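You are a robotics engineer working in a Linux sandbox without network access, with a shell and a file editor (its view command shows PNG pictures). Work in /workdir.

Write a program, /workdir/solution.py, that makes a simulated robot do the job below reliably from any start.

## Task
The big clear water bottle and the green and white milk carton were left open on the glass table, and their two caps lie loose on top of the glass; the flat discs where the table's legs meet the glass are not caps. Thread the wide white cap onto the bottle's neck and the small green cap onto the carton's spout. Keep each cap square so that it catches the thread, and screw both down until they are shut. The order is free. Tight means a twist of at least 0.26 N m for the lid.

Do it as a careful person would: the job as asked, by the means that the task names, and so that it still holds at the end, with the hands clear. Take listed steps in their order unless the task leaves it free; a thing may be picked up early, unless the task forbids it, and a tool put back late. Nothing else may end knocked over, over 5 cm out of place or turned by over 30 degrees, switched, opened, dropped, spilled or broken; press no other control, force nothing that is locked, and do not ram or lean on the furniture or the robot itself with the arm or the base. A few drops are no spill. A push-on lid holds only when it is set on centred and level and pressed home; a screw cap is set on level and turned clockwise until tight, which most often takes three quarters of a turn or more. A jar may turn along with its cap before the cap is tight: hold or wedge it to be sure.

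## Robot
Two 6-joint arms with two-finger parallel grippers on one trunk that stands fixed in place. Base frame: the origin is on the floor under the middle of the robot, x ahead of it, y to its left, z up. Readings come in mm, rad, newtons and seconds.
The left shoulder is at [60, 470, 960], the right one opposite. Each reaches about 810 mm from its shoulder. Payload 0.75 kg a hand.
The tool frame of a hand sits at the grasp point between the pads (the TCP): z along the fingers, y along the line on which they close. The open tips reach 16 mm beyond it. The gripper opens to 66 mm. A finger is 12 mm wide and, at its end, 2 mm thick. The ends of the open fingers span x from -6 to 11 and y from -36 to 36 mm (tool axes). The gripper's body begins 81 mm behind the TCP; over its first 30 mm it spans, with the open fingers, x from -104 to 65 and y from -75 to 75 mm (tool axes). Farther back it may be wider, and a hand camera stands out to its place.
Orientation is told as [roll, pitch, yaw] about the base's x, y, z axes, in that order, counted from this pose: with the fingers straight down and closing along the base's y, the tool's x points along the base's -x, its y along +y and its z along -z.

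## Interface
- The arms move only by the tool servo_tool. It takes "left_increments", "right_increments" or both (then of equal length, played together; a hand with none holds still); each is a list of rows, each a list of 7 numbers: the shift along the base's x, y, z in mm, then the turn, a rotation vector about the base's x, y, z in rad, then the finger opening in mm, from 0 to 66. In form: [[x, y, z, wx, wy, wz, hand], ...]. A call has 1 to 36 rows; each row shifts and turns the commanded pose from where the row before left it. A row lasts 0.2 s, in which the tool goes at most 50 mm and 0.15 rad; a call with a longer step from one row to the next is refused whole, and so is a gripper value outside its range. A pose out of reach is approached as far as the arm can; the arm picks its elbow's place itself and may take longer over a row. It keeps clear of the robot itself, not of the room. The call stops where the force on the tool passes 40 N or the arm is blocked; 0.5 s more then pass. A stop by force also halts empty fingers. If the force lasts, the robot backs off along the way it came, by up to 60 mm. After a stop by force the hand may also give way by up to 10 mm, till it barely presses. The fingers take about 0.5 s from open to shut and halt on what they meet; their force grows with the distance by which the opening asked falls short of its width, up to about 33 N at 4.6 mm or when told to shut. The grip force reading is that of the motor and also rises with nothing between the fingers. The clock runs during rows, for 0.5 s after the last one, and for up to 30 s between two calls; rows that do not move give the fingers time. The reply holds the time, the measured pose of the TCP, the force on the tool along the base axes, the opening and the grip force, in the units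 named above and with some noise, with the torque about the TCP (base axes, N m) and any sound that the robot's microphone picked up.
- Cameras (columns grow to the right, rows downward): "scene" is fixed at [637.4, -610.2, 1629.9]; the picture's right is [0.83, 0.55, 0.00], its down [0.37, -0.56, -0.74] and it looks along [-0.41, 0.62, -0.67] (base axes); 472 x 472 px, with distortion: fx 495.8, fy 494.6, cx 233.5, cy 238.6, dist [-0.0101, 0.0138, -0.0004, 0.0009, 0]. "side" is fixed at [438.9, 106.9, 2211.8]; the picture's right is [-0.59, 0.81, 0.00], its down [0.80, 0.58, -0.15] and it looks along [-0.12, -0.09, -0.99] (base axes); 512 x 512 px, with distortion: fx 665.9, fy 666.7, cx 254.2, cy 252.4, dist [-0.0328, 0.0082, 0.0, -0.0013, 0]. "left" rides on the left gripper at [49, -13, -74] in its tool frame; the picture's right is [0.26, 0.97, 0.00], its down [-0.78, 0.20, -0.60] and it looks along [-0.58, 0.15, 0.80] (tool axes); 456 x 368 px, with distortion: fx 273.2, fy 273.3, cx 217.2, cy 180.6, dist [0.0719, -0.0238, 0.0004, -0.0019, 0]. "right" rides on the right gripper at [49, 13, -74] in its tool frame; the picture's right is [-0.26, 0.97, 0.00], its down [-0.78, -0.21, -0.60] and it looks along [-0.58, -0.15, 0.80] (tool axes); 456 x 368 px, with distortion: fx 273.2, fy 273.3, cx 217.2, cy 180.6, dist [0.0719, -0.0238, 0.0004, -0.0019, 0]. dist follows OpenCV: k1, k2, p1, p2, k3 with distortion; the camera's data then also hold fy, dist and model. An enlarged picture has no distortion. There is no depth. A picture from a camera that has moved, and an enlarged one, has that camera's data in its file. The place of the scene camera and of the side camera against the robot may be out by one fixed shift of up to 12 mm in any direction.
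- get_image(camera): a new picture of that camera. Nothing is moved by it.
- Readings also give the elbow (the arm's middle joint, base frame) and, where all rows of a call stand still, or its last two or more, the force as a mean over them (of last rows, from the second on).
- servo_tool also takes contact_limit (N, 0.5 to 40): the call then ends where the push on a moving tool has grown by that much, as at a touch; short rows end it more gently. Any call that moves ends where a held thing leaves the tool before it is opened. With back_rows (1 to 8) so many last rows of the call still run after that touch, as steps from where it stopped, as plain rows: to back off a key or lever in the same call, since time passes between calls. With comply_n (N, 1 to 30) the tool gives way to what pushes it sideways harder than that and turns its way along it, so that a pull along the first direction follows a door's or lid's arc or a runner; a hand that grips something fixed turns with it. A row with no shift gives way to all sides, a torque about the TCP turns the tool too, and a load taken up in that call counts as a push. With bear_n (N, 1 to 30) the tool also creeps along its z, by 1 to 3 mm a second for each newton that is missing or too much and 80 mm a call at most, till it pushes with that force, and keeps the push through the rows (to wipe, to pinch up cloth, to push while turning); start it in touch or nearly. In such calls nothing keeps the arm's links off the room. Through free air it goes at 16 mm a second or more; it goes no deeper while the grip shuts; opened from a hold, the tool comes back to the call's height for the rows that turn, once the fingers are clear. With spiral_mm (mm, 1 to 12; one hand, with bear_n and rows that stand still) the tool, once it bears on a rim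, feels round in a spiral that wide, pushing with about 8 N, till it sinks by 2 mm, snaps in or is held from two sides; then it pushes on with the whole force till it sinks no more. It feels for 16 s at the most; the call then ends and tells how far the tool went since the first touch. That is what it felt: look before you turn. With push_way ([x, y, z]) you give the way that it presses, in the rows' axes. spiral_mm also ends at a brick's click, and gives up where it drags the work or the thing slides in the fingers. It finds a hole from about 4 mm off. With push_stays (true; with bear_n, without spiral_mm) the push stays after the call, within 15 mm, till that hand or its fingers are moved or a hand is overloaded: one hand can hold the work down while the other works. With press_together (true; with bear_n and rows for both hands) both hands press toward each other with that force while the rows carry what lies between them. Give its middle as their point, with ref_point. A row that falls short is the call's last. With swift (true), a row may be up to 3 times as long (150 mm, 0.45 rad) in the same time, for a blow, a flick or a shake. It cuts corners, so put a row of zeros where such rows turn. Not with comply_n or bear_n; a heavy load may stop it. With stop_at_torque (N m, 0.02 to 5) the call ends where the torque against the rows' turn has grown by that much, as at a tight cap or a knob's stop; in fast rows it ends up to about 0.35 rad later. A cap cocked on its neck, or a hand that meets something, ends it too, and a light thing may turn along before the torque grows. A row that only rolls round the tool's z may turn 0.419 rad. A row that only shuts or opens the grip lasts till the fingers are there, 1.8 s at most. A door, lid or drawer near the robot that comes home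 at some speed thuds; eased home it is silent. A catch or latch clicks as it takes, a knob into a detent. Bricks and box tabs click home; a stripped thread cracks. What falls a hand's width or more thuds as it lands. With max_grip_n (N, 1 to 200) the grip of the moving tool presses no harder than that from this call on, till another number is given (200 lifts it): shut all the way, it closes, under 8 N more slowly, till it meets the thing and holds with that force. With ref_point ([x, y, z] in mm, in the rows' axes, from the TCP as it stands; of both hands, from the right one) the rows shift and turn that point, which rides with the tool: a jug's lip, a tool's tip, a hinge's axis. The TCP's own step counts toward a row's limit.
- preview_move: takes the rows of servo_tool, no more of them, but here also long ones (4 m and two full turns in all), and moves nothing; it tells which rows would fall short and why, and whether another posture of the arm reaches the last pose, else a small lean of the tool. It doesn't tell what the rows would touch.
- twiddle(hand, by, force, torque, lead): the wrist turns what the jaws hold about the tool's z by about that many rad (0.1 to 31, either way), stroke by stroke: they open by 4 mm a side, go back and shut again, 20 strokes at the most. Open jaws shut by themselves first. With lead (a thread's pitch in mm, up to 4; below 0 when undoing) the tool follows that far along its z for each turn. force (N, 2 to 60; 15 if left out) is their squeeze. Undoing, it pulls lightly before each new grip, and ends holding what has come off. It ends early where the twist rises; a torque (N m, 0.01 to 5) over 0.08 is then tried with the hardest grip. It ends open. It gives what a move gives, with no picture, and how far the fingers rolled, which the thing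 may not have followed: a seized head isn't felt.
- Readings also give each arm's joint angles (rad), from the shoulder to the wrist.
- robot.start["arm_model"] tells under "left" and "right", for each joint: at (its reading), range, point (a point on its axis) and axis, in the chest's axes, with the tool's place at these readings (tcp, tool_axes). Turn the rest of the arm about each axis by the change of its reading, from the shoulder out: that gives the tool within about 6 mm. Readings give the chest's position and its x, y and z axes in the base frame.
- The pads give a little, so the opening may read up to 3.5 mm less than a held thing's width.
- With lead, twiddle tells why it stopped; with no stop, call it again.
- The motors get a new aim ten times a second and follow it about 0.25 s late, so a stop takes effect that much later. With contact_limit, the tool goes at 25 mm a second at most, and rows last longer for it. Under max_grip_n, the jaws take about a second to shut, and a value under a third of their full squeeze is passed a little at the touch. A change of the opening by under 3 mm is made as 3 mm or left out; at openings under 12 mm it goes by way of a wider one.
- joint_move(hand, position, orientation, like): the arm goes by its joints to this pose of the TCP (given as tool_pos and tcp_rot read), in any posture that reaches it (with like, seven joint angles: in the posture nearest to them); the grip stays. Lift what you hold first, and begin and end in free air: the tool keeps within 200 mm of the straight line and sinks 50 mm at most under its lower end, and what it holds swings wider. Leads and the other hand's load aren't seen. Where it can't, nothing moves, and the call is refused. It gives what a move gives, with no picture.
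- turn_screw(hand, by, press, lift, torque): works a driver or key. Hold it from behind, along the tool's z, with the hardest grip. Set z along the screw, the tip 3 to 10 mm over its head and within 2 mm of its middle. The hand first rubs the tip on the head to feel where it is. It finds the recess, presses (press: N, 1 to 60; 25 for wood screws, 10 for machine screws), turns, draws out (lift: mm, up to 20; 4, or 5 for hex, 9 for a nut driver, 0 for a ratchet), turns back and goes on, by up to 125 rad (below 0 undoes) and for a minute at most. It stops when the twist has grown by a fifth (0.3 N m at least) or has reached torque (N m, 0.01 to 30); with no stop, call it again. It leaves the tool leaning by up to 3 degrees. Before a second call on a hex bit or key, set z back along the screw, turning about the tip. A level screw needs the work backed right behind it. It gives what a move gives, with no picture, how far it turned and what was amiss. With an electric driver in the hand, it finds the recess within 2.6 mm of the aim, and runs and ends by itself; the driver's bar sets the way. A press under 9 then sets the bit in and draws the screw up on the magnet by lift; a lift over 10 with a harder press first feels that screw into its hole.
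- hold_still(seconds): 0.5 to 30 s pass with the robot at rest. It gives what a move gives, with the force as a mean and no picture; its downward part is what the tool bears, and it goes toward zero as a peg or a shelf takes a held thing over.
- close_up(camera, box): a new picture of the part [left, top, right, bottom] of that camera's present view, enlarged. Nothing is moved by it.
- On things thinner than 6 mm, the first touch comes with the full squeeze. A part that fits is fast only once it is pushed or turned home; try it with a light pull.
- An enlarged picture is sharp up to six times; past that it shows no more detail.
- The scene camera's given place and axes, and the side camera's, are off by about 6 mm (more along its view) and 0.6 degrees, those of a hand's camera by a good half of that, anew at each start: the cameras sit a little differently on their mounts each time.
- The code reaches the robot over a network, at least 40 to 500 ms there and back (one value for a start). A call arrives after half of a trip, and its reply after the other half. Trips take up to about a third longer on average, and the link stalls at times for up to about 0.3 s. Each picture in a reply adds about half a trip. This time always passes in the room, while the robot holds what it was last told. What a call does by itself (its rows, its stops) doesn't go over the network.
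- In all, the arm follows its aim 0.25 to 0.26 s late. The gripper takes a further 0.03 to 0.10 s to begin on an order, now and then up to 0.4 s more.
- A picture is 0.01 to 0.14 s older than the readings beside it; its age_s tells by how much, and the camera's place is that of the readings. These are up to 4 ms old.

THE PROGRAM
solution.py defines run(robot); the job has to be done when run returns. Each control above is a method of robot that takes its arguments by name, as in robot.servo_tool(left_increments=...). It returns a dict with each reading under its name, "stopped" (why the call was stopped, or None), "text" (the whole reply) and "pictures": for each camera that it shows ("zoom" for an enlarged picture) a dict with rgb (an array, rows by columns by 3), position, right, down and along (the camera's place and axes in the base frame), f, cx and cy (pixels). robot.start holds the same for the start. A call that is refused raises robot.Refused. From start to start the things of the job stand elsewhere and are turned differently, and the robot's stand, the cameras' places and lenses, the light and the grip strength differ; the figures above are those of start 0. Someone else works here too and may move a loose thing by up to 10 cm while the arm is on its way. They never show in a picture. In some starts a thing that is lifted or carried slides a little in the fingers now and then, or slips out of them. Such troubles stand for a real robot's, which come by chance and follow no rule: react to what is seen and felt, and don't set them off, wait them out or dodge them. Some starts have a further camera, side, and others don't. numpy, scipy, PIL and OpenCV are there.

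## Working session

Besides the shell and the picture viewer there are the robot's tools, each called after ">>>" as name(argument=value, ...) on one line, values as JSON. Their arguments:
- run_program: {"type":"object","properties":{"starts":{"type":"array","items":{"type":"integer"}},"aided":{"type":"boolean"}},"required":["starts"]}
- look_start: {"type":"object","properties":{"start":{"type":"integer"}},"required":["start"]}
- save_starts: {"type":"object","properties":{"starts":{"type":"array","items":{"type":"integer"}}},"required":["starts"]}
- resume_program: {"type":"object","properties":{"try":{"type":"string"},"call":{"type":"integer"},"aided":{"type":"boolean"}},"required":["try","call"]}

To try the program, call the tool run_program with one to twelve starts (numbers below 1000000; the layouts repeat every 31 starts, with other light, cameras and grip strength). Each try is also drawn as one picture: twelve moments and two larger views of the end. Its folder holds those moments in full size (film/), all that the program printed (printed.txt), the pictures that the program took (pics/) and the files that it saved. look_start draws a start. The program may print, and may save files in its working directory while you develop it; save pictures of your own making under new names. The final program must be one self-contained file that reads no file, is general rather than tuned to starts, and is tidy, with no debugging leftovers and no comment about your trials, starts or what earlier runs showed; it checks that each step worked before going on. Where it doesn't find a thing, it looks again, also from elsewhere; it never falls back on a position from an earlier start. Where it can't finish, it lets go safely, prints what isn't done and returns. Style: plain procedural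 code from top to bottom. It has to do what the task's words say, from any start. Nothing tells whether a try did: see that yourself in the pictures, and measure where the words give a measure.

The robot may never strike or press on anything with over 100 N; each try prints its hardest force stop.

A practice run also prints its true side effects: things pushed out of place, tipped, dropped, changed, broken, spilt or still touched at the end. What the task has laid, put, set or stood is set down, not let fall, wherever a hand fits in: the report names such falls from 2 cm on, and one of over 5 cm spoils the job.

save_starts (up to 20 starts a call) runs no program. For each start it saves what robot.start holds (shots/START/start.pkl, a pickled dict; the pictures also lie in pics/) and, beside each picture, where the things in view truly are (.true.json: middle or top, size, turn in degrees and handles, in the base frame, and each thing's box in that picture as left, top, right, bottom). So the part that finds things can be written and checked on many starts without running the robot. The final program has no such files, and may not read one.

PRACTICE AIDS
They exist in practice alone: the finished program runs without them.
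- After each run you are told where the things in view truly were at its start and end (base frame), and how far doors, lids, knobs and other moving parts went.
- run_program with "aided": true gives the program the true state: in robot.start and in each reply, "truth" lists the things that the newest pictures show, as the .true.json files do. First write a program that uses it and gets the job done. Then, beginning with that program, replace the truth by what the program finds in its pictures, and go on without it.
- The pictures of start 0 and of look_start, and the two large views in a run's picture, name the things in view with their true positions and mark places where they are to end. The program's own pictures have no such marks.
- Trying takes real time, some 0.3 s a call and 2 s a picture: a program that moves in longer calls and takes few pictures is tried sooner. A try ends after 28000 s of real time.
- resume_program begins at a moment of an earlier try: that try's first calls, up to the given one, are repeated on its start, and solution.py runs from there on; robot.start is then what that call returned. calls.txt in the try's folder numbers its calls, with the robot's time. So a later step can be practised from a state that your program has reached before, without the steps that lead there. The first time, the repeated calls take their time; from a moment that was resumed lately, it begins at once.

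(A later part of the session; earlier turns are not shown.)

View /workdir/v/a.png

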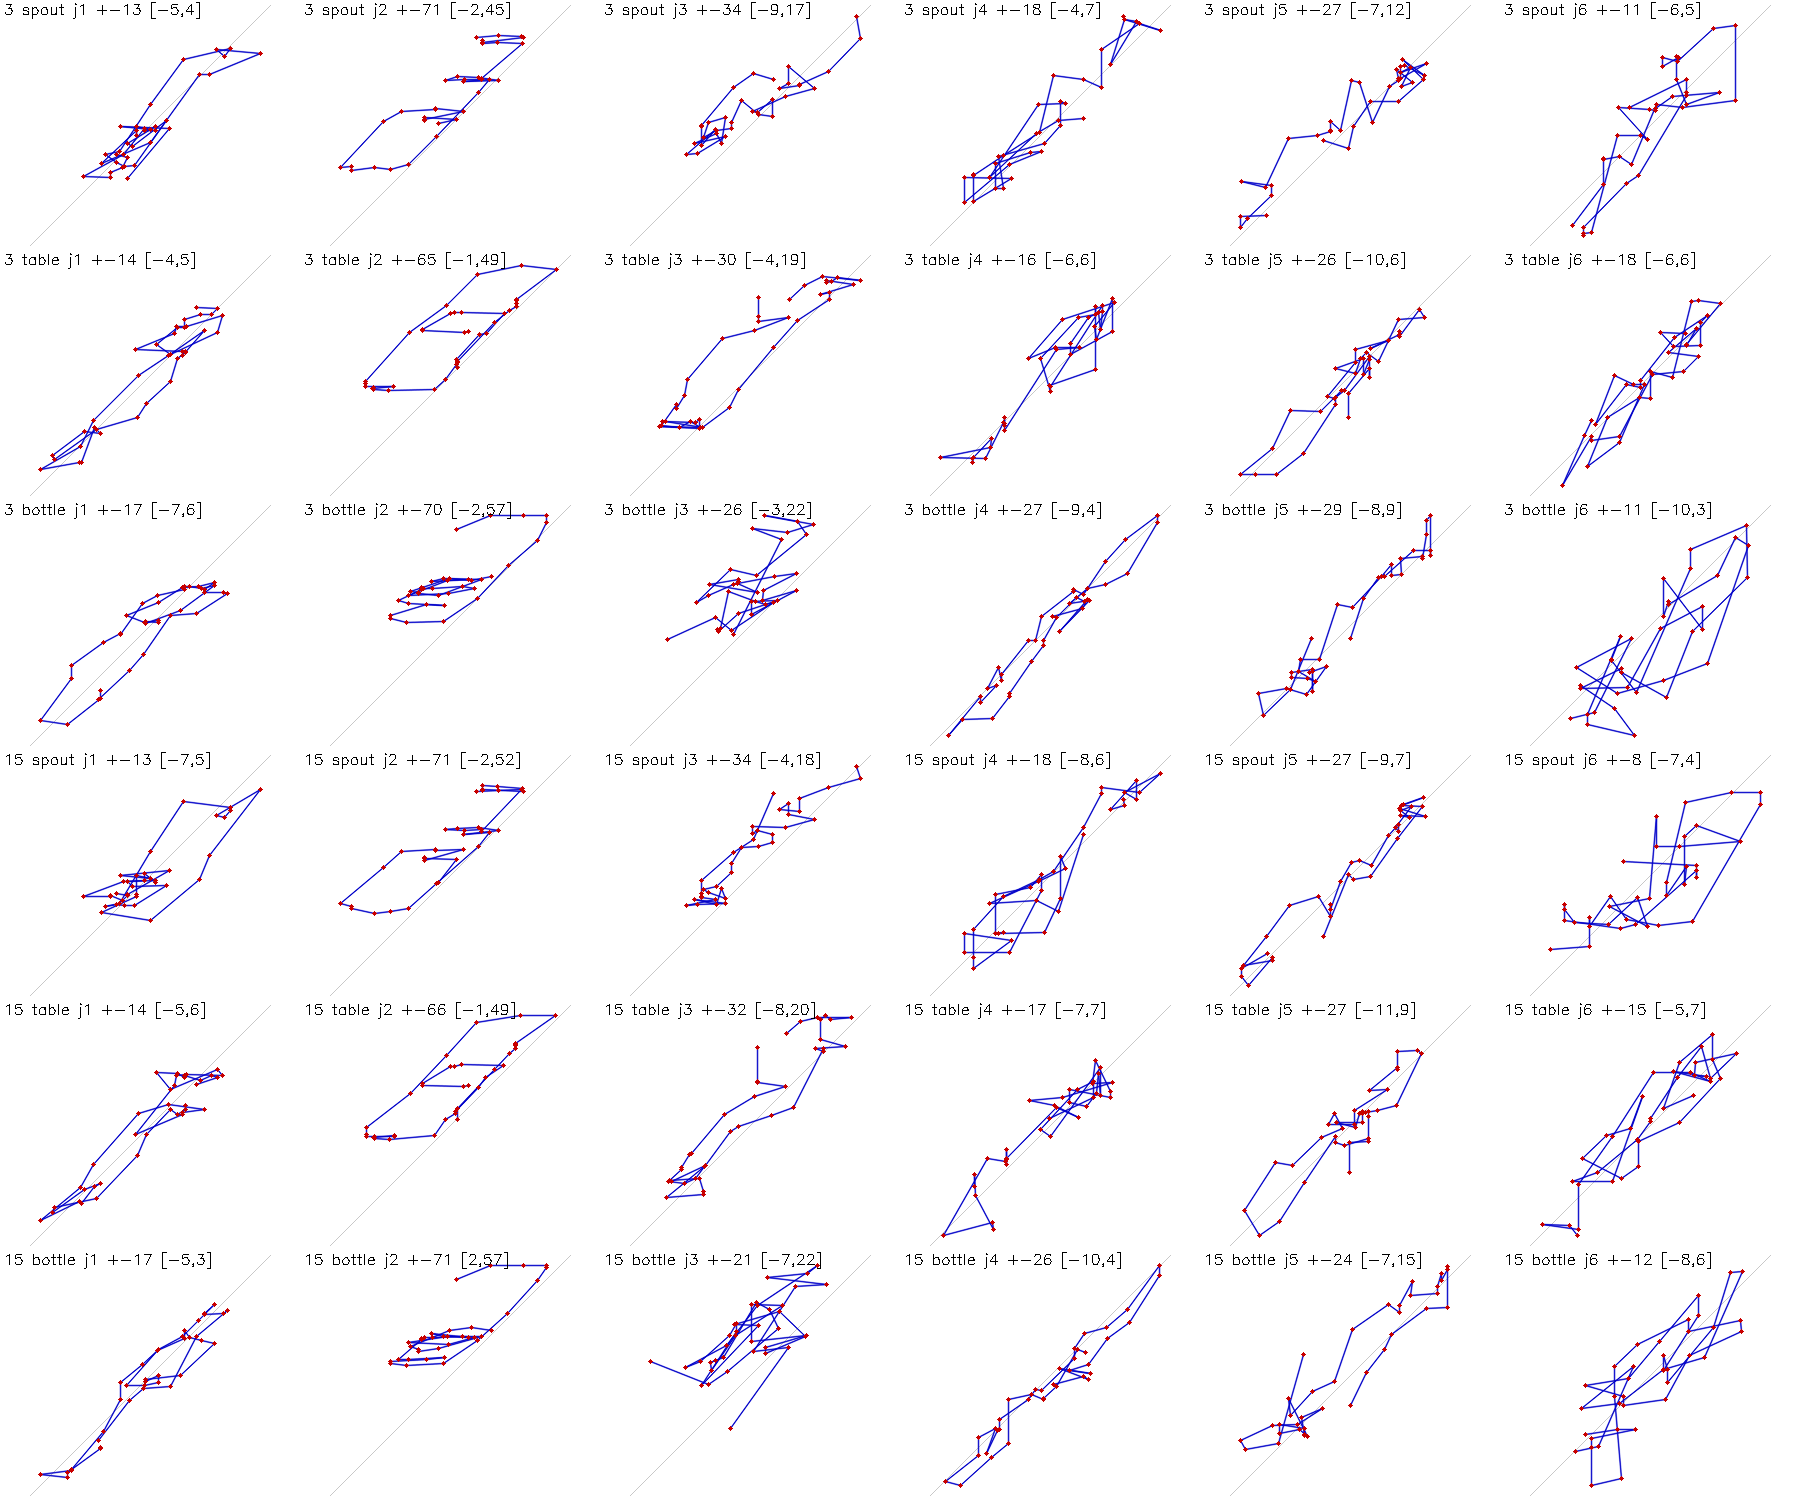

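```bash
cd /workdir; ls; wc -l src/*.py; cat src/0_head.py src/1_geometry.py
```

```text
__pycache__
att.pkl
attfit.py
attfit2.py
ba.py
build.sh
cal0.py
calls.py
core.py
cover.py
cover2.py
det.py
dev.py
fm.py
ft.py
geo.py
geo2.py
hooks.py
jerr.py
jtau.py
kin.py
layouts.py
lines.py
old
pics
pics.py
plan0.py
ps.py
runs
sh.pkl
sh2.pkl
sheet.py
shots
solution.py
src
start0
tab.py
tap.py
v
walk.py
zs.py
   61 src/0_head.py
  107 src/1_geometry.py
  194 src/2_vision.py
   76 src/3_calibration.py
  122 src/4_motion.py
  103 src/5_looking.py
   64 src/6_job.py
  727 total
"""Screw the green cap onto the milk carton and the white cap onto the water bottle.

Lengths are in mm and angles in rad, in the base frame. A round thing's place is the middle of its top.
The hand cameras find the things, and also show how the arms truly lie against their readings.
"""
import cv2
import numpy as np
from scipy.spatial.transform import Rotation

DEG = np.pi / 180
UP = np.array([0.0, 0.0, 1.0])
FINGERS_DOWN = np.diag([-1.0, 1.0, -1.0])
TABLE = 750.0
TABLE_CORNER, CELL, CELLS = np.array([180.0, -400.0]), 2.0, (252, 420)

# The arm: waist, shoulder, elbow, forearm, wrist and roll; at zero it points straight up.
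JOINT_AXES = np.eye(3)[[2, 1, 1, 2, 1, 2]]
LOWEST = np.array([-2.0, -1.2, 0.55, -2.9, 0.35, -2.9])
HIGHEST = np.array([2.0, 1.35, 2.6, 2.9, 2.12, 2.9])
PLAY = np.array([3.5, 22.0, 8.0, 5.0, 5.0, 3.0]) / 1000
FINEST = np.array([0.3, 0.6, 0.6, 1.0, 1.0, 2.0]) / 1000
ERROR_SPREAD = np.r_[np.array([1.2, 0.4, 0.4, 2.5, 2.0, 2.5]) * DEG, [0.3 * DEG] * 3, [3.5] * 3]
WIDE_OPEN = 66.0
FINGERTIPS = 16.0

# Balls (x, y, z, radius in the tool frame) that cover the gripper's body and one shut finger.
HAND_BALLS = np.array([(0, y, -103, 26) for y in (-52, -18, 18, 52)] + [(48, y, -88, 24) for y in (-16, 16)]
                      + [(-88, 0, -115, 30), (-50, 0, -115, 28), (0, 0, -135, 42), (0, 0, -170, 38), (0, 0, -200, 38)])
FINGER_BALLS = np.array([(0, 1, 10, 6), (2, 6, -12, 11), (3, 12, -35, 17), (3, 16, -60, 22)])
FINGER_CORNERS = np.array([(x, y, 17) for x in (-7, 7) for y in (0, 3)] + [(x, y, -52) for x in (-18, 25) for y in (0, 35)])
DECK_FRONT, DECK_TOP = 205.0, 833.0
ABOVE_CAPS = 1010.0
PARKED = np.array([240.0, 0.0, 200.0])

# Poses of the left hand (x, y, z, lean and roll in degrees) that overlook the table; the right one mirrors them.
LOOKOUTS = [(260, 90, 1300, 40, -140), (290, 150, 1340, 50, -150), (410, 330, 1310, 55, 150), (400, 100, 1230, 35, 140)]

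# Views of a neck, in degrees: the hand's least lean, its azimuth from the arm's, and its roll.
STUDIES = [(0, 0, 130), (35, 25, 60), (0, 0, -130), (35, -25, -30), (0, 0, 0)]

# An outline is that of a stack of circles (radius, height), across which a colour measure falls (1) or rises (-1).
WHITE_CAP = {"outlines": [([(23.0, -28.5), (23.0, -1.1), (21.7, 0.0)], "white", 1)], "height": TABLE + 28.5}
GREEN_CAP = {"outlines": [([(13.55, -11.8), (12.85, -1.7), (11.7, 0.0)], "green", 1)], "height": TABLE + 11.8}
COLLAR = {"outlines": [([(23.2, -2.0), (23.2, -0.4)], "white", 1), ([(20.2, 0.0)], "white", -1)], "height": TABLE + 260}
SPOUT = {"outlines": [([(15.5, -9.7)], "white", 1), ([(15.5, -9.7)], "green", -1), ([(9.0, 0.0)], "white", -1)],
         "height": TABLE + 233}

# rim: the mouth's height over the neck's mark. body: cylinders (radius, top) that cover the vessel.
# pinch: where along the tool's z the cap is held. tip_gap: how far the fingertips stay above the cap's foot.
CARTON = {"name": "carton", "cap": GREEN_CAP, "neck": SPOUT, "cap_height": 11.8, "cap_width": 27.0, "rim": 0.0,
          "body": [(49, 978), (16, 992)], "opening": 45.0, "pinch": 11.0, "tip_gap": 1.5}
BOTTLE = {"name": "bottle", "cap": WHITE_CAP, "neck": COLLAR, "cap_height": 28.5, "cap_width": 46.0, "rim": 28.0,
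          "body": [(75, 955), (58, 975), (42, 995), (24, 1046)], "opening": WIDE_OPEN, "pinch": 3.0, "tip_gap": 4.0}
IN_SIGHT = np.array([8.0, 0.0, 95.0])
BACK_OFF = 45.0
HEIGHT_SPREAD = 3.0
EDGE_STEP = 0.06


class Trouble(Exception):
    """A step did not work; the text tells which."""


# ---------------------------------------------------------------- geometry and kinematics

def rotation(vector):
    return cv2.Rodrigues(np.asarray(vector, float))[0]


def turn_between(start, end):
    """The rotation vector that turns one pose into the other."""
    return Rotation.from_matrix(end[:3, :3] @ start[:3, :3].T).as_rotvec()


def pose(position, matrix):
    result = np.eye(4)
    result[:3, :3], result[:3, 3] = matrix, position
    return result


def carried(frame, points):
    """Points given in a frame, in the axes that the frame itself is given in."""
    return np.asarray(points, float) @ frame[:3, :3].T + frame[:3, 3]


def shifted(frame, shift):
    return pose(frame[:3, 3] + shift, frame[:3, :3])


def tool_pose(position, azimuth, lean, roll=0.0):
    """The tool with its fingers leaning from straight down toward the azimuth."""
    return pose(position, rotation(UP * azimuth) @ rotation([0, -lean, 0]) @ FINGERS_DOWN @ rotation(UP * roll))


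def bearing(arm, place):
    """The azimuth from the arm's shoulder to a place."""
    return np.arctan2(place[1] - arm["shoulder"][1], place[0] - arm["shoulder"][0])


def forward(arm, angles):
    """The tool's pose and the axes and places of the joints at these joint angles."""
    place, turn, axes, places = arm["shoulder"], np.eye(3), [], []
    for axis, angle, length in zip(JOINT_AXES, angles, arm["links"]):
        axes.append(turn @ axis)
        places.append(place)
        turn = turn @ rotation(axis * angle)
        place = place + length * turn[:, 2]
    return pose(place, turn), np.array(axes), np.array(places)


def inverse(arm, tool):
    """The joint angles that give this pose; out of reach, the elbow comes out straight."""
    _, upper, fore, _, hand, _ = arm["links"]
    wrist = tool[:3, 3] - hand * tool[:3, 2] - arm["shoulder"]
    elbow = np.arccos(np.clip((wrist @ wrist - upper ** 2 - fore ** 2) / (2 * upper * fore), -1, 1))
    waist = np.arctan2(wrist[1], wrist[0])
    shoulder = np.arctan2(np.hypot(*wrist[:2]), wrist[2]) - np.arctan2(fore * np.sin(elbow), upper + fore * np.cos(elbow))
    rest = (rotation(UP * waist) @ rotation([0, shoulder + elbow, 0])).T @ tool[:3, :3]
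    return np.array([waist, shoulder, elbow, np.arctan2(rest[1, 2], rest[0, 2]),
                     np.arccos(np.clip(rest[2, 2], -1, 1)), np.arctan2(rest[2, 1], -rest[2, 0])])


def make_arm(start, name):
    model = start["arm_model"][name]
    points = np.array([model["point"][1], model["point"][3], model["point"][5], model["tcp"]])
    upper, fore, hand = np.linalg.norm(np.diff(points, axis=0), axis=1)
    arm = {
        "name": name,
        "side": 1 if name == "left" else -1,
        "shoulder": points[0] + start["chest position"],
        "links": [0, upper, fore, 0, hand, 0],
        "error": np.zeros(len(ERROR_SPREAD)),
        "way": np.zeros(6),
        "opening": WIDE_OPEN,
        "held": None,
        "views": [],
        "marks": [],
    }
    take_readings(arm, start)
    arm["mount"] = np.linalg.inv(forward(arm, arm["angles"])[0]) @ camera_pose(start["pictures"][name])
    arm["lens"] = make_view(start["pictures"][name], arm)
    return arm


def take_readings(arm, reply):
    turn = Rotation.from_euler("xyz", reply[arm["name"] + "_tcp_rot"]).as_matrix()
    arm["angles"] = inverse(arm, pose(reply[arm["name"] + "_tool_pos"], turn @ FINGERS_DOWN))
    arm["width"] = reply[arm["name"] + "_width"]
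    arm["moment"] = np.array(reply[arm["name"] + "_moment"])


def camera_pose(picture):
    axes = np.array([picture["right"], picture["down"], picture["along"]]).T
    return pose(picture["position"], Rotation.from_matrix(axes).as_matrix())


def true_tool(arm, angles=None):
    """Where the tool truly is at these joint readings, or at the present ones."""
    return forward(arm, (arm["angles"] if angles is None else angles) + arm["error"][:6])[0]


def true_camera(arm, angles):
    return true_tool(arm, angles) @ pose(arm["error"][9:], rotation(arm["error"][6:9])) @ arm["mount"]


def readings_at(arm, tool):
    """What the joints read when the tool truly has this pose."""
    return inverse(arm, tool) - arm["error"][:6]
```

```bash
cd /workdir; cat src/2_vision.py src/3_calibration.py
```

```text
# ---------------------------------------------------------------- pictures

def project(view, points):
    """Pixels of points in the base frame; points behind the camera go far outside the picture."""
    local = (np.asarray(points, float) - view["pose"][:3, 3]) @ view["pose"][:3, :3]
    depth = np.maximum(local[..., 2], 1e-3)
    x, y = local[..., 0] / depth, local[..., 1] / depth
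    k1, k2, p1, p2, _ = view["dist"]
    square = np.minimum(x * x + y * y, 1.5)
    radial = 1 + k1 * square + k2 * square ** 2
    x, y = x * (radial + 2 * p1 * y + 2 * p2 * x) + p2 * square, y * (radial + 2 * p2 * x + 2 * p1 * y) + p1 * square
    return np.clip(np.stack([view["cx"] + view["f"] * x, view["cy"] + view["fy"] * y], -1), -1e4, 1e4)


def rays(view, pixels):
    """Unit rays through pixels, in the camera's axes."""
    lens = np.array([[view["f"], 0, view["cx"]], [0, view["fy"], view["cy"]], [0, 0, 1]])
    flat = cv2.undistortPoints(np.asarray(pixels, float).reshape(-1, 1, 2), lens, view["dist"]).reshape(-1, 2)
    result = np.c_[flat, np.ones(len(flat))]
    return result / np.linalg.norm(result, axis=1)[:, None]


def sample(image, pixels, outside=np.nan):
    pixels = np.asarray(pixels, np.float32)
    return cv2.remap(image, pixels[..., 0], pixels[..., 1], cv2.INTER_LINEAR,
                     borderMode=cv2.BORDER_CONSTANT, borderValue=outside)


def make_view(picture, arm):
    """A hand camera's picture with its best known pose, its colour measures and the part that the fingers leave free."""
    view = {key: picture[key] for key in ("rgb", "f", "cx", "cy")}
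    view["fy"] = picture.get("fy", picture["f"])
    view["dist"] = np.array(picture.get("dist", np.zeros(5)), float)
    view["angles"] = inverse(arm, camera_pose(picture) @ np.linalg.inv(arm["mount"]))
    view["pose"] = true_camera(arm, view["angles"])
    rgb = cv2.GaussianBlur(picture["rgb"].astype(np.float32), (0, 0), 0.7)
    view["white"] = np.log(rgb.min(2) + 12)
    view["green"] = np.log(rgb[..., 1] + 12) - np.log((rgb[..., 0] + rgb[..., 2]) / 2 + 12)
    view["free"] = np.ones(rgb.shape[:2], np.float32)
    for side in (1, -1):
        finger = (FINGER_CORNERS + [0, arm["width"] / 2, 0]) * [1, side, 1]
        corners = project(view, carried(true_tool(arm, view["angles"]), finger))
        cv2.fillConvexPoly(view["free"], cv2.convexHull(corners.astype(np.int32)), 0.0)
    return view


def straight_edges(view):
    """For each straight edge, the normal of the plane through it and the camera, and its length in pixels."""
    grey = np.log(view["rgb"].astype(np.float32).mean(2) + 8)
    grey = np.clip(128 + 250 * (grey - cv2.GaussianBlur(grey, (0, 0), 12)), 0, 255).astype(np.uint8)
    found = cv2.createLineSegmentDetector(cv2.LSD_REFINE_STD, 0.8, 0.6, 1.5).detect(grey)[0]
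    if found is None:
        return np.zeros((0, 3)), np.zeros(0)
    ends = found.reshape(-1, 2, 2)
    length = np.linalg.norm(ends[:, 0] - ends[:, 1], axis=1)
    free = cv2.erode(view["free"], np.ones((25, 25)))
    normals = np.cross(rays(view, ends[:, 0]), rays(view, ends[:, 1]))
    keep = (length > 16) & (sample(free, ends.mean(1)[None], 0.0)[0] > 0.5)
    return normals[keep] / np.linalg.norm(normals[keep], axis=1)[:, None], length[keep]


def outline(view, centre, axis, circles, count=90):
    """Points along the outline of a stack of circles, and the outward directions there in the picture."""
    across = np.cross(axis, [0.0, 1.0, 0.0])
    across /= np.linalg.norm(across)
    turn = np.linspace(0, 2 * np.pi, 120, endpoint=False)[:, None]
    ring = np.cos(turn) * across + np.sin(turn) * np.cross(axis, across)
    points = np.vstack([centre + radius * ring + height * axis for radius, height in circles])
    pixels = project(view, points)
    order = cv2.convexHull(pixels.astype(np.float32), returnPoints=False).ravel()
    order = np.r_[order, order[0]]
    steps = np.diff(pixels[order], axis=0)
    along = np.r_[0, np.cumsum(np.linalg.norm(steps, axis=1))]
    places = (np.arange(count) + 0.5) / count * along[-1]
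    spots = np.stack([np.interp(places, along, points[order, k]) for k in range(3)], 1)
    tangent = steps[np.clip(np.searchsorted(along, places) - 1, 0, len(steps) - 1)]
    return spots, tangent[:, ::-1] * [1, -1] / (np.linalg.norm(tangent, axis=1)[:, None] + 1e-9)


def pixel_scale(view, point):
    """Pixels for each mm at this point."""
    return view["f"] / max((point - view["pose"][:3, 3]) @ view["pose"][:3, 2], 20.0)


def edge_directions(view, measure, blur):
    """The picture of the ways in which a colour measure falls off, of length near one at clear edges."""
    image = cv2.GaussianBlur(view[measure], (0, 0), blur)
    fall = -np.dstack([cv2.Sobel(image, cv2.CV_32F, *way) for way in ((1, 0), (0, 1))]) * np.float32(blur / 3)
    return fall / np.sqrt((fall ** 2).sum(2) + EDGE_STEP ** 2)[..., None] * view["free"][..., None]


def outline_scores(view, shape, middle, offsets, axis, directions):
    """How well the picture's edges follow the shape's outlines at each of these small offsets from the middle."""
    shifts = project(view, middle + offsets) - project(view, middle)
    total = 0.0
    for circles, measure, sign in shape["outlines"]:
        points, normals = outline(view, middle, axis, circles, 36)
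        fall = sample(directions[measure], project(view, points) + shifts[:, None], 0.0)
        agreement = sign * (fall[..., 0] * normals[:, 0] + fall[..., 1] * normals[:, 1])
        total = total + (agreement ** 2 * np.maximum(agreement, 0.3 * agreement)).mean(1)
    return total / len(shape["outlines"])


def square_grid(steps, first, second):
    return (steps[:, None, None] * first + steps[None, :, None] * second).reshape(-1, 3)


def search_near(view, shape, guess, span, axis=UP):
    """The place within `span` mm of the guess where the shape best matches the picture, and its score."""
    blur = max(0.6 * pixel_scale(view, guess), 0.8)
    directions = {measure: edge_directions(view, measure, blur) for _, measure, _ in shape["outlines"]}
    ray = (guess - view["pose"][:3, 3]) / np.linalg.norm(guess - view["pose"][:3, 3])
    offsets = square_grid(np.arange(-span, span + 0.1, 0.7), *view["pose"][:3, :2].T)
    middles = guess + np.linspace(-span, span, 9)[:, None] * ray
    scores = np.array([outline_scores(view, shape, middle, offsets, axis, directions) for middle in middles])
    depth, across = np.unravel_index(scores.argmax(), scores.shape)
    return middles[depth] + offsets[across], scores.max()


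def table_scores(view, shape, height):
    """How well the shape matches the picture at this height over each cell of the table."""
    directions = {measure: edge_directions(view, measure, 0.8) for _, measure, _ in shape["outlines"]}
    offsets = square_grid(CELL * np.arange(-10, 11), *np.eye(3)[:2])
    scores = np.zeros(CELLS, np.float32)
    for row in range(10, CELLS[0], 21):
        for column in range(10, CELLS[1], 21):
            middle = np.r_[TABLE_CORNER + CELL * np.array([row, column]), height]
            if np.all(np.abs(project(view, middle) - [view["cx"], view["cy"]]) < 1.15 * np.array([view["cx"], view["cy"]])):
                block = outline_scores(view, shape, middle, offsets, UP, directions)
                scores[row - 10:row + 11, column - 10:column + 11] = block.reshape(21, 21)
    return scores


def search_table(views, shape, height):
    """The likeliest places of the shape at this height, with their scores, the best first."""
    near = cv2.getStructuringElement(cv2.MORPH_ELLIPSE, (9, 9))
    total = sum(cv2.GaussianBlur(cv2.dilate(np.maximum(table_scores(view, shape, height), 0) ** 2, near), (0, 0), 1.5) for view in views)
    found = []
    for _ in range(3):
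        cell = np.unravel_index(total.argmax(), total.shape)
        found.append((np.r_[TABLE_CORNER + CELL * np.array(cell), height], float(total[cell])))
        cv2.circle(total, (int(cell[1]), int(cell[0])), 15, 0.0, -1)
    return found


def edge_profiles(view, shape, centre, axis, steps, blur):
    """The shape's outline points, and how steeply its colour measure falls off at steps (mm) across each."""
    scale = pixel_scale(view, centre)
    gap = max(blur * scale, 0.7)
    all_points, all_normals, falls = [], [], []
    for circles, measure, sign in shape["outlines"]:
        points, normals = outline(view, centre, axis, circles)
        image = cv2.GaussianBlur(view[measure], (0, 0), 0.6 * gap)
        image[view["free"] < 0.5] = np.nan
        pixels = project(view, points)[:, None] + (steps * scale)[None, :, None] * normals[:, None]
        falls.append(sign * (sample(image, pixels - gap * normals[:, None]) - sample(image, pixels + gap * normals[:, None])))
        all_points.append(points)
        all_normals.append(normals)
    return np.vstack(all_points), np.vstack(all_normals), np.vstack(falls), scale


def fit_shape(view, shape, centre, axis=UP, lean_spread=0.0):
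    """Fit a round thing's outlines to the picture's edges, from a guess that is good to a few mm.

    Gives its centre, the centre's covariance, its axis, and which share of its outline matched.
    """
    guess, lean, first_axis = np.array(centre, float), np.zeros(3), axis
    centre = guess.copy()
    prior = np.diag([1 / 10 ** 2] * 3 + [1 / max(lean_spread, 1e-5) ** 2] * 3)
    for width in (2.0, 1.4, 1.0, 0.7, 0.7):
        steps = np.linspace(-1.5 * width, 1.5 * width, 61)
        points, normals, falls, scale = edge_profiles(view, shape, centre, axis, steps, max(0.12 * width, 0.2))
        seen = ~np.isnan(falls[:, 30])
        falls = np.nan_to_num(falls)
        peaks = np.zeros_like(falls)
        peaks[:, 1:-1] = (falls[:, 1:-1] > falls[:, :-2]) & (falls[:, 1:-1] >= falls[:, 2:])
        peaks *= np.tanh(np.maximum(falls - 0.02, 0) / 0.15) * falls / (falls.max(1, keepdims=True) + 1e-6)
        moves = [np.broadcast_to(way, points.shape) for way in np.eye(3)] + [np.cross(way, points - centre) for way in np.eye(3)]
        slope = np.stack([((project(view, points + 0.01 * move) - project(view, points)) * normals).sum(1) for move in moves], 1)
        slope /= 0.01 * scale
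        change, noise = np.zeros(6), max(0.25 * width, 0.7 / scale)
        for spread in noise * np.array([3, 2, 1.5, 1, 1, 1]):
            weight = peaks * np.exp(-0.5 * ((steps - (slope @ change)[:, None]) / spread) ** 2)
            best = weight.argmax(1)
            weight = weight.max(1)
            information = slope.T @ (slope * weight[:, None]) / (3 * noise) ** 2 + prior
            change = np.linalg.solve(information, slope.T @ (weight * steps[best]) / (3 * noise) ** 2 - prior @ np.r_[centre - guess, lean])
        centre, lean = centre + change[:3], lean + change[3:]
        axis = rotation(lean) @ first_axis
    return {"centre": centre, "axis": axis, "spread": np.linalg.inv(information)[:3, :3],
            "match": (weight > 0.2).sum() / max(seen.sum(), 1), "seen": seen.mean(),
            "debug": (points, normals, steps[best] - slope @ change, weight, scale)}




# ---------------------------------------------------------------- calibration of arm and hand camera

def error_effects(arm, angles):
    """For each of the arm's errors, the turn that it gives the camera and the shift that it gives at the base's origin."""
    tool, axes, places = forward(arm, angles + arm["error"][:6])
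    turns = np.vstack([axes, tool[:3, :3].T, np.zeros((3, 3))])
    shifts = np.vstack([np.cross(places, axes), np.cross(tool[:3, 3], tool[:3, :3].T), tool[:3, :3].T])
    return turns, shifts


def edge_terms(arm, view, tolerance):
    """For each edge and each axis of the room that it may run along: its miss, the miss's slope by turns, its weight."""
    normals, lengths = view["edges"]
    normals = normals @ true_camera(arm, view["angles"])[:3, :3].T
    edge, way = np.nonzero(np.abs(normals) < tolerance)
    return normals[edge, way], np.cross(normals[edge], np.eye(3)[way]), lengths[edge] / 100


def level_arm(arm):
    """Find the joints' offsets roughly, from the room's straight edges being level or plumb."""
    arm["error"][:] = 0
    terms = [edge_terms(arm, view, 10 * DEG) for view in arm["views"]]
    miss, length = (np.concatenate([term[k] for term in terms]) for k in (0, 2))
    slope = np.vstack([term[1] @ forward(arm, view["angles"])[1].T for term, view in zip(terms, arm["views"])])
    squares = (slope[:, :, None] * slope[:, None, :]).reshape(-1, 36)
    spread = ERROR_SPREAD[:6]
    offsets = np.random.default_rng(0).normal(size=(300, 6)) * spread
    for noise in np.repeat([1.5, 1.0, 0.7, 0.5, 0.35], 5) * DEG:
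        weight = length * np.exp(-0.5 * ((miss + offsets @ slope.T) / noise) ** 2)
        information = (weight @ squares).reshape(-1, 6, 6) + np.diag((noise / spread) ** 2)
        offsets = np.linalg.solve(information, -((weight * miss) @ slope)[..., None])[..., 0]
    arm["error"][:6] = offsets[np.argmax(weight.sum(1) - 0.1 * ((offsets / spread) ** 2).sum(1))]


def calibrate(arm):
    """Fit the joints' offsets, the camera's seat and the places of the marks to all that this hand's camera has seen."""
    count, marks = len(ERROR_SPREAD), arm["marks"]
    for noise in np.array([0.6, 0.45, 0.35, 0.3, 0.3, 0.3]) * DEG:
        information = np.zeros((count + 3 * len(marks),) * 2)
        pull = np.zeros(len(information))
        information[:count, :count] = np.diag(ERROR_SPREAD ** -2)
        pull[:count] = -arm["error"] / ERROR_SPREAD ** 2
        for view in arm["views"]:
            miss, slope, length = edge_terms(arm, view, 4 * noise)
            weighted = slope.T * length * np.exp(-0.5 * (miss / noise) ** 2) / (0.3 * DEG) ** 2
            turns = error_effects(arm, view["angles"])[0]
            share = turns @ np.linalg.inv(np.eye(3) + weighted @ slope * (0.2 * DEG) ** 2)
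            information[:count, :count] += share @ weighted @ slope @ turns.T
            pull[:count] -= share @ weighted @ miss
        for number, mark in enumerate(marks):
            first = count + 3 * number
            information[first:first + 3, first:first + 3] += np.diag([1e-6, 1e-6, 1 / HEIGHT_SPREAD ** 2])
            pull[first + 2] += (mark["shape"]["height"] - mark["place"][2]) / HEIGHT_SPREAD ** 2
            for angles, local, spread in mark["sightings"]:
                camera = true_camera(arm, angles)
                seen = carried(camera, local)
                turns, shifts = error_effects(arm, angles)
                slope = np.zeros((3, len(pull)))
                slope[:, :count], slope[:, first:first + 3] = (np.cross(turns, seen) + shifts).T, -np.eye(3)
                wobble = 0.3 ** 2 + (0.003 * np.linalg.norm(local)) ** 2
                weight = np.linalg.inv(camera[:3, :3] @ spread @ camera[:3, :3].T + wobble * np.eye(3))
                miss = seen - mark["place"]
                weight = weight / (1 + miss @ weight @ miss / 8)
                information += slope.T @ weight @ slope
                pull -= slope.T @ weight @ miss
        step = np.linalg.solve(information, pull)
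        arm["error"] += step[:count]
        for mark, shift in zip(marks, step[count:].reshape(-1, 3)):
            mark["place"] = mark["place"] + shift


def add_sighting(mark, view, fit):
    turn = view["pose"][:3, :3]
    mark["sightings"].append((view["angles"], (fit["centre"] - view["pose"][:3, 3]) @ turn, turn.T @ fit["spread"] @ turn))
```

```bash
cd /workdir; cat src/4_motion.py src/5_looking.py src/6_job.py
```

```text
# ---------------------------------------------------------------- motion

def clearance(arm, angles, obstacles, opening):
    """The least gap between the arm and the table, the robot's deck and upright cylinders (x, y, radius, top)."""
    tool, _, places = forward(arm, angles + arm["error"][:6])
    fingers = [(FINGER_BALLS + [0, opening / 2, 0, 0]) * [1, side, 1, 1] for side in (1, -1)]
    balls = np.vstack(fingers + [HAND_BALLS])
    points = np.vstack([carried(tool, balls[:, :3]), np.linspace(places[4], places[2], 8)])
    radii = np.r_[balls[:, 3], [34] * 8]
    gaps = [np.hypot(np.maximum(points[:, 0] - DECK_FRONT, 0), np.maximum(points[:, 2] - DECK_TOP, 0)) - radii,
            (points[:, 2] - TABLE - radii)[2 * len(FINGER_BALLS):]]
    for x, y, radius, top in obstacles:
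        aside = np.hypot(points[:, 0] - x, points[:, 1] - y) - radius
        gaps.append(np.hypot(np.maximum(aside, 0), np.maximum(points[:, 2] - top, 0)) - radii)
    return np.concatenate(gaps).min()


def room_at(arm, tool, obstacles, opening=WIDE_OPEN):
    """The arm's clearance with the tool at this pose, or minus infinity where it does not reach it."""
    angles = readings_at(arm, tool)
    if np.any(angles < LOWEST) or np.any(angles > HIGHEST):
        return -np.inf
    return clearance(arm, angles, obstacles, opening)


def send(robot, arm, rows, **options):
    """Play rows of six steps with the arm's present opening, in as many calls as they take; tell why they stopped."""
    rows = [[*map(float, row), float(arm["opening"])] for row in rows]
    for first in range(0, len(rows), 36):
        reply = robot.servo_tool(**{arm["name"] + "_increments": rows[first:first + 36]}, **options)
        take_readings(arm, reply)
        if reply["stopped"]:
            arm["way"] = np.zeros(6)
            return reply["stopped"]
    return None


def rows_through(arm, path, rest=2):
    """Rows that take the joints through these readings, with the play taken up wherever a joint turns back."""
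    last, lag, rows = arm["angles"], arm["way"] * PLAY, []
    before = forward(arm, last + lag)[0]
    for angles in path:
        moves = np.abs(angles - last) > FINEST
        way = np.where(moves, np.sign(angles - last), arm["way"])
        last, lag, arm["way"] = np.where(moves, angles, last), lag + 0.85 * PLAY * (way - arm["way"]), way
        after = forward(arm, last + lag)[0]
        shift, turn = after[:3, 3] - before[:3, 3], turn_between(before, after)
        parts = int(max(np.linalg.norm(shift) / 49, np.linalg.norm(turn) / 0.147)) + 1
        rows += [np.r_[shift, turn] / parts] * parts
        before = after
    return rows + [np.zeros(6)] * rest


def follow(robot, arm, path, rest=2):
    stopped = send(robot, arm, rows_through(arm, path, rest))
    if stopped:
        raise Trouble(f"the {arm['name']} arm was stopped: {stopped}")


def joint_line(arm, start, end):
    """Readings from the start to the end in even steps that fit in a row."""
    tools = [forward(arm, angles)[0] for angles in np.linspace(start, end, 7)]
    rows = max(max(np.linalg.norm(b[:3, 3] - a[:3, 3]) / 40, np.linalg.norm(turn_between(a, b)) / 0.135) for a, b in zip(tools, tools[1:]))
    return list(np.linspace(start, end, int(6 * rows) + 2)[1:])


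def straight_line(arm, start, end, step):
    """Readings that take the tool straight from one true pose to another."""
    shift, turn = end[:3, 3] - start[:3, 3], turn_between(start, end)
    count = int(max(np.linalg.norm(shift) / step, np.linalg.norm(turn) / 0.1)) + 1
    return [readings_at(arm, pose(start[:3, 3] + part * shift, rotation(part * turn) @ start[:3, :3]))
            for part in np.linspace(0, 1, count + 1)[1:]]


def move(robot, arm, goal, step=25):
    follow(robot, arm, straight_line(arm, true_tool(arm), goal, step))


def at_height(tool, height):
    """The pose raised to this height, if it is lower."""
    return shifted(tool, UP * max(height - tool[2, 3], 0))


def travel(robot, arm, goal, obstacles):
    """Go up from the table, over the things with the shoulder lifted as far as they ask, and down to the goal."""
    here = true_tool(arm)
    way_out = straight_line(arm, here, at_height(here, ABOVE_CAPS), 25) if here[2, 3] < ABOVE_CAPS else [arm["angles"]]
    entry = at_height(goal, ABOVE_CAPS)
    start, end = way_out[-1], readings_at(arm, entry)
    margin = min(35, clearance(arm, start, obstacles, arm["opening"]), clearance(arm, end, obstacles, arm["opening"])) - 3
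    for lift in np.arange(0, 0.7, 0.1):
        raised = np.array([0, -lift, 0, 0, 0, 0])
        across = joint_line(arm, start + raised, end + raised)
        if min(clearance(arm, angles, obstacles, arm["opening"]) for angles in across) > margin:
            break
    path = way_out + joint_line(arm, start, start + raised) + across + joint_line(arm, end + raised, end)
    follow(robot, arm, path)
    if goal[2, 3] < ABOVE_CAPS:
        settle(robot, arm, entry, 2.0, 15.0)
        move(robot, arm, goal)


def settle(robot, arm, goal, aside=0.4, upright=1.0):
    """Nudge the tool till it is within these distances of the goal; tell whether it got there."""
    wanted, push = readings_at(arm, goal), np.zeros(6)
    for _ in range(10):
        tool = true_tool(arm)
        miss = goal[:3, 3] - tool[:3, 3]
        if np.hypot(*miss[:2]) < aside and abs(miss[2]) < upright and np.linalg.norm(turn_between(tool, goal)) < 0.6 * DEG:
            return True
        asked, before = wanted - arm["angles"], arm["angles"]
        follow(robot, arm, [wanted + np.sign(asked) * push], rest=1)
        stuck = (np.abs(asked) > 2 * FINEST) & ((arm["angles"] - before) / np.where(asked == 0, 1, asked) < 0.25)
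        push = stuck * 0.12 * PLAY
    return False


def set_opening(robot, arm, opening):
    arm["opening"] = opening
    send(robot, arm, [np.zeros(6)] * 3)


# ---------------------------------------------------------------- looking

def look(robot, arm):
    """A new picture of the hand's camera, whose straight edges are kept for the calibration."""
    view = make_view(robot.get_image(camera=arm["name"])["pictures"][arm["name"]], arm)
    arm["views"].append({"angles": view["angles"], "edges": straight_edges(view)})
    return view


def look_closely(robot, arm, place, radius):
    """An enlarged picture of what lies within the radius of a place, or None where that is out of view."""
    whole = dict(arm["lens"], pose=true_camera(arm, arm["angles"]))
    size = np.array(whole["rgb"].shape[1::-1], float)
    middle = project(whole, place)
    if np.any(middle < 0) or np.any(middle > size):
        return None
    half = size / 2 * np.clip(radius * pixel_scale(whole, place) / (size[1] / 2), 1 / 6, 0.95)
    middle = np.clip(middle, half, size - half)
    reply = robot.close_up(camera=arm["name"], box=[int(edge) for edge in np.r_[middle - half, middle + half]])
    return make_view(reply["pictures"]["zoom"], arm)


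def lookout(arm, number):
    x, y, z, lean, roll = LOOKOUTS[number]
    place = (x, y * arm["side"], z)
    return tool_pose(place, bearing(arm, place), lean * DEG, roll * DEG * arm["side"])


def park(robot, arm, obstacles):
    travel(robot, arm, tool_pose(arm["shoulder"] + PARKED, 0, 0), obstacles)


def survey(robot, arm, obstacles, count=3):
    """Pictures of the table from above, with the arm levelled by them."""
    views = []
    for number in range(count):
        travel(robot, arm, lookout(arm, number), obstacles)
        views.append(look(robot, arm))
    if not arm["marks"]:
        level_arm(arm)
    calibrate(arm)
    for view in views:
        view["pose"] = true_camera(arm, view["angles"])
    return views


def width_of(shape):
    return max(radius for circles, _, _ in shape["outlines"] for radius, _ in circles)


def measure(robot, arm, shape, guess, span):
    """Fit the shape in an enlarged picture, within `span` mm of the guess; None where it is not there."""
    view = look_closely(robot, arm, guess - 5 * UP, 1.25 * width_of(shape) + span + 5)
    if view is None:
        return None
    if arm["held"]:
        circles = [(radius + 2, height) for radius, height in arm["held"]["shape"]["outlines"][0][0]]
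        tool = true_tool(arm, view["angles"])
        points = outline(view, carried(tool, arm["held"]["centre"]), tool[:3, :3] @ arm["held"]["axis"], circles)[0]
        cv2.fillConvexPoly(view["free"], project(view, points).astype(np.int32), 0.0)
    fit = fit_shape(view, shape, search_near(view, shape, guess, span)[0])
    fit["view"] = view
    return fit if fit["match"] > 0.45 and fit["seen"] > 0.3 and abs(fit["centre"][2] - guess[2]) < span / 2 + 3 else None


def sight(robot, arm, mark, span):
    """Measure a mark once more and improve the calibration by it; tell whether it was there."""
    fit = measure(robot, arm, mark["shape"], mark["place"], span)
    if fit is None:
        return False
    add_sighting(mark, fit["view"], fit)
    if not any(mark is known for known in arm["marks"]):
        arm["marks"].append(mark)
    calibrate(arm)
    return True


def new_mark(shape, place):
    return {"shape": shape, "place": np.array(place, float), "sightings": []}


def sighting_pose(place, azimuth, lean, roll=0.0):
    """The tool's pose that has this place well in the camera's view, clear of the fingers and of a held cap."""
    tool = tool_pose(place, azimuth, lean, roll)
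    return shifted(tool, -tool[:3, :3] @ IN_SIGHT)


def study_neck(robot, arm, shape, guess, obstacles):
    """Look at a neck from several sides, which also shows how the camera sits on the hand."""
    mark = new_mark(shape, guess)
    for least_lean, swing, roll in STUDIES:
        azimuth = bearing(arm, mark["place"]) + swing * DEG
        poses = [sighting_pose(mark["place"], azimuth, lean * DEG, roll * DEG * arm["side"]) for lean in range(least_lean, 70, 5)]
        poses = [tool for tool in poses if room_at(arm, tool, obstacles) > 25]
        if poses:
            travel(robot, arm, poses[0], obstacles)
            look(robot, arm)
            sight(robot, arm, mark, 25 if not mark["sightings"] else 12)
    if len(mark["sightings"]) < 3:
        raise Trouble("the neck was not seen well enough")
    return mark


# ---------------------------------------------------------------- handling the caps

def body_of(job, place):
    return [(place[0], place[1], radius, top) for radius, top in job["body"]]


def grip_pose(job, top, azimuth, lean):
    """The tool's pose that pinches a level cap with its top here, as low as the fingertips may go."""
    hang = (FINGERTIPS - job["pinch"]) * np.cos(lean) + 6 * abs(np.sin(lean))
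    tool = tool_pose(top - UP * (job["cap_height"] - job["tip_gap"] - hang), azimuth, lean)
    return shifted(tool, -job["pinch"] * tool[:3, 2])


def backed_off(tool, distance=BACK_OFF):
    return shifted(tool, -distance * tool[:3, 2])


def pick_room(arm, job, top, azimuth, lean, obstacles):
    """The least clearance on the way down to a cap on the table."""
    grip = grip_pose(job, top, azimuth, lean)
    hover = backed_off(grip)
    way = [grip] + [at_height(hover, height) for height in np.linspace(hover[2, 3], ABOVE_CAPS, 6)]
    return min(room_at(arm, tool, obstacles, job["opening"]) for tool in way)


def stroke_range(arm, job, neck, lean, obstacles):
    """The widest range of azimuths, first and last, through which the hand can turn a cap on this neck clockwise."""
    azimuths = bearing(arm, neck) + np.arange(180, -181, -5) * DEG
    tops = [neck + UP * (job["rim"] + rise) for rise in (job["cap_height"] + 12, 0)]
    free = [all(room_at(arm, grip_pose(job, top, azimuth, lean), obstacles, job["opening"]) > 8 for top in tops) for azimuth in azimuths]
    changes = np.flatnonzero(np.diff(np.r_[0, free, 0])).reshape(-1, 2)
    if not len(changes):
        return 0.0, 0.0
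    first, last = changes[np.argmax(changes[:, 1] - changes[:, 0])]
    return azimuths[first], azimuths[last - 1]


def plan_pick(arm, job, top, neck, obstacles, others):
    """The best way to take the cap so that it can be set on the neck: its merit, azimuth and lean."""
    best = (-np.inf, 0.0, 0.0)
    for lean in np.array([0, -10, 15, -20, 20, 25, 30, 35, 40, 45, 50]) * DEG:
        first, last = stroke_range(arm, job, neck, lean, others)
        if first - last < 55 * DEG:
            continue
        azimuths = np.arange(0, 360, 10) * DEG
        rooms = np.array([pick_room(arm, job, top, azimuth, lean, obstacles) for azimuth in azimuths])
        rooms = np.where(np.isfinite(np.roll(rooms, 1) + np.roll(rooms, -1)), rooms, rooms - 10)
        merit = min(rooms.max(), 18) - abs(lean) / DEG / 5 - 5 * (lean != 0) - 8 * (first - last < 80 * DEG)
        best = max(best, (merit, azimuths[rooms.argmax()], lean))
    return best


def close_on_cap(robot, arm, job, mark, azimuth, lean):
    """From the backed-off pose, go round the cap and shut the fingers on it."""
    grip = grip_pose(job, mark["place"], azimuth, lean)
    move(robot, arm, backed_off(grip, 14), 8)
    settle(robot, arm, backed_off(grip, 10), 1.0, 3.0)
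    move(robot, arm, shifted(grip, 2 * UP), 4)
    settle(robot, arm, grip, 0.4, 0.7)
    set_opening(robot, arm, 0.0)
    tool = np.linalg.inv(true_tool(arm))
    arm["held"] = {"shape": job["cap"], "centre": carried(tool, mark["place"]) * [1, 0, 1], "axis": tool[:3, :3] @ UP}
```

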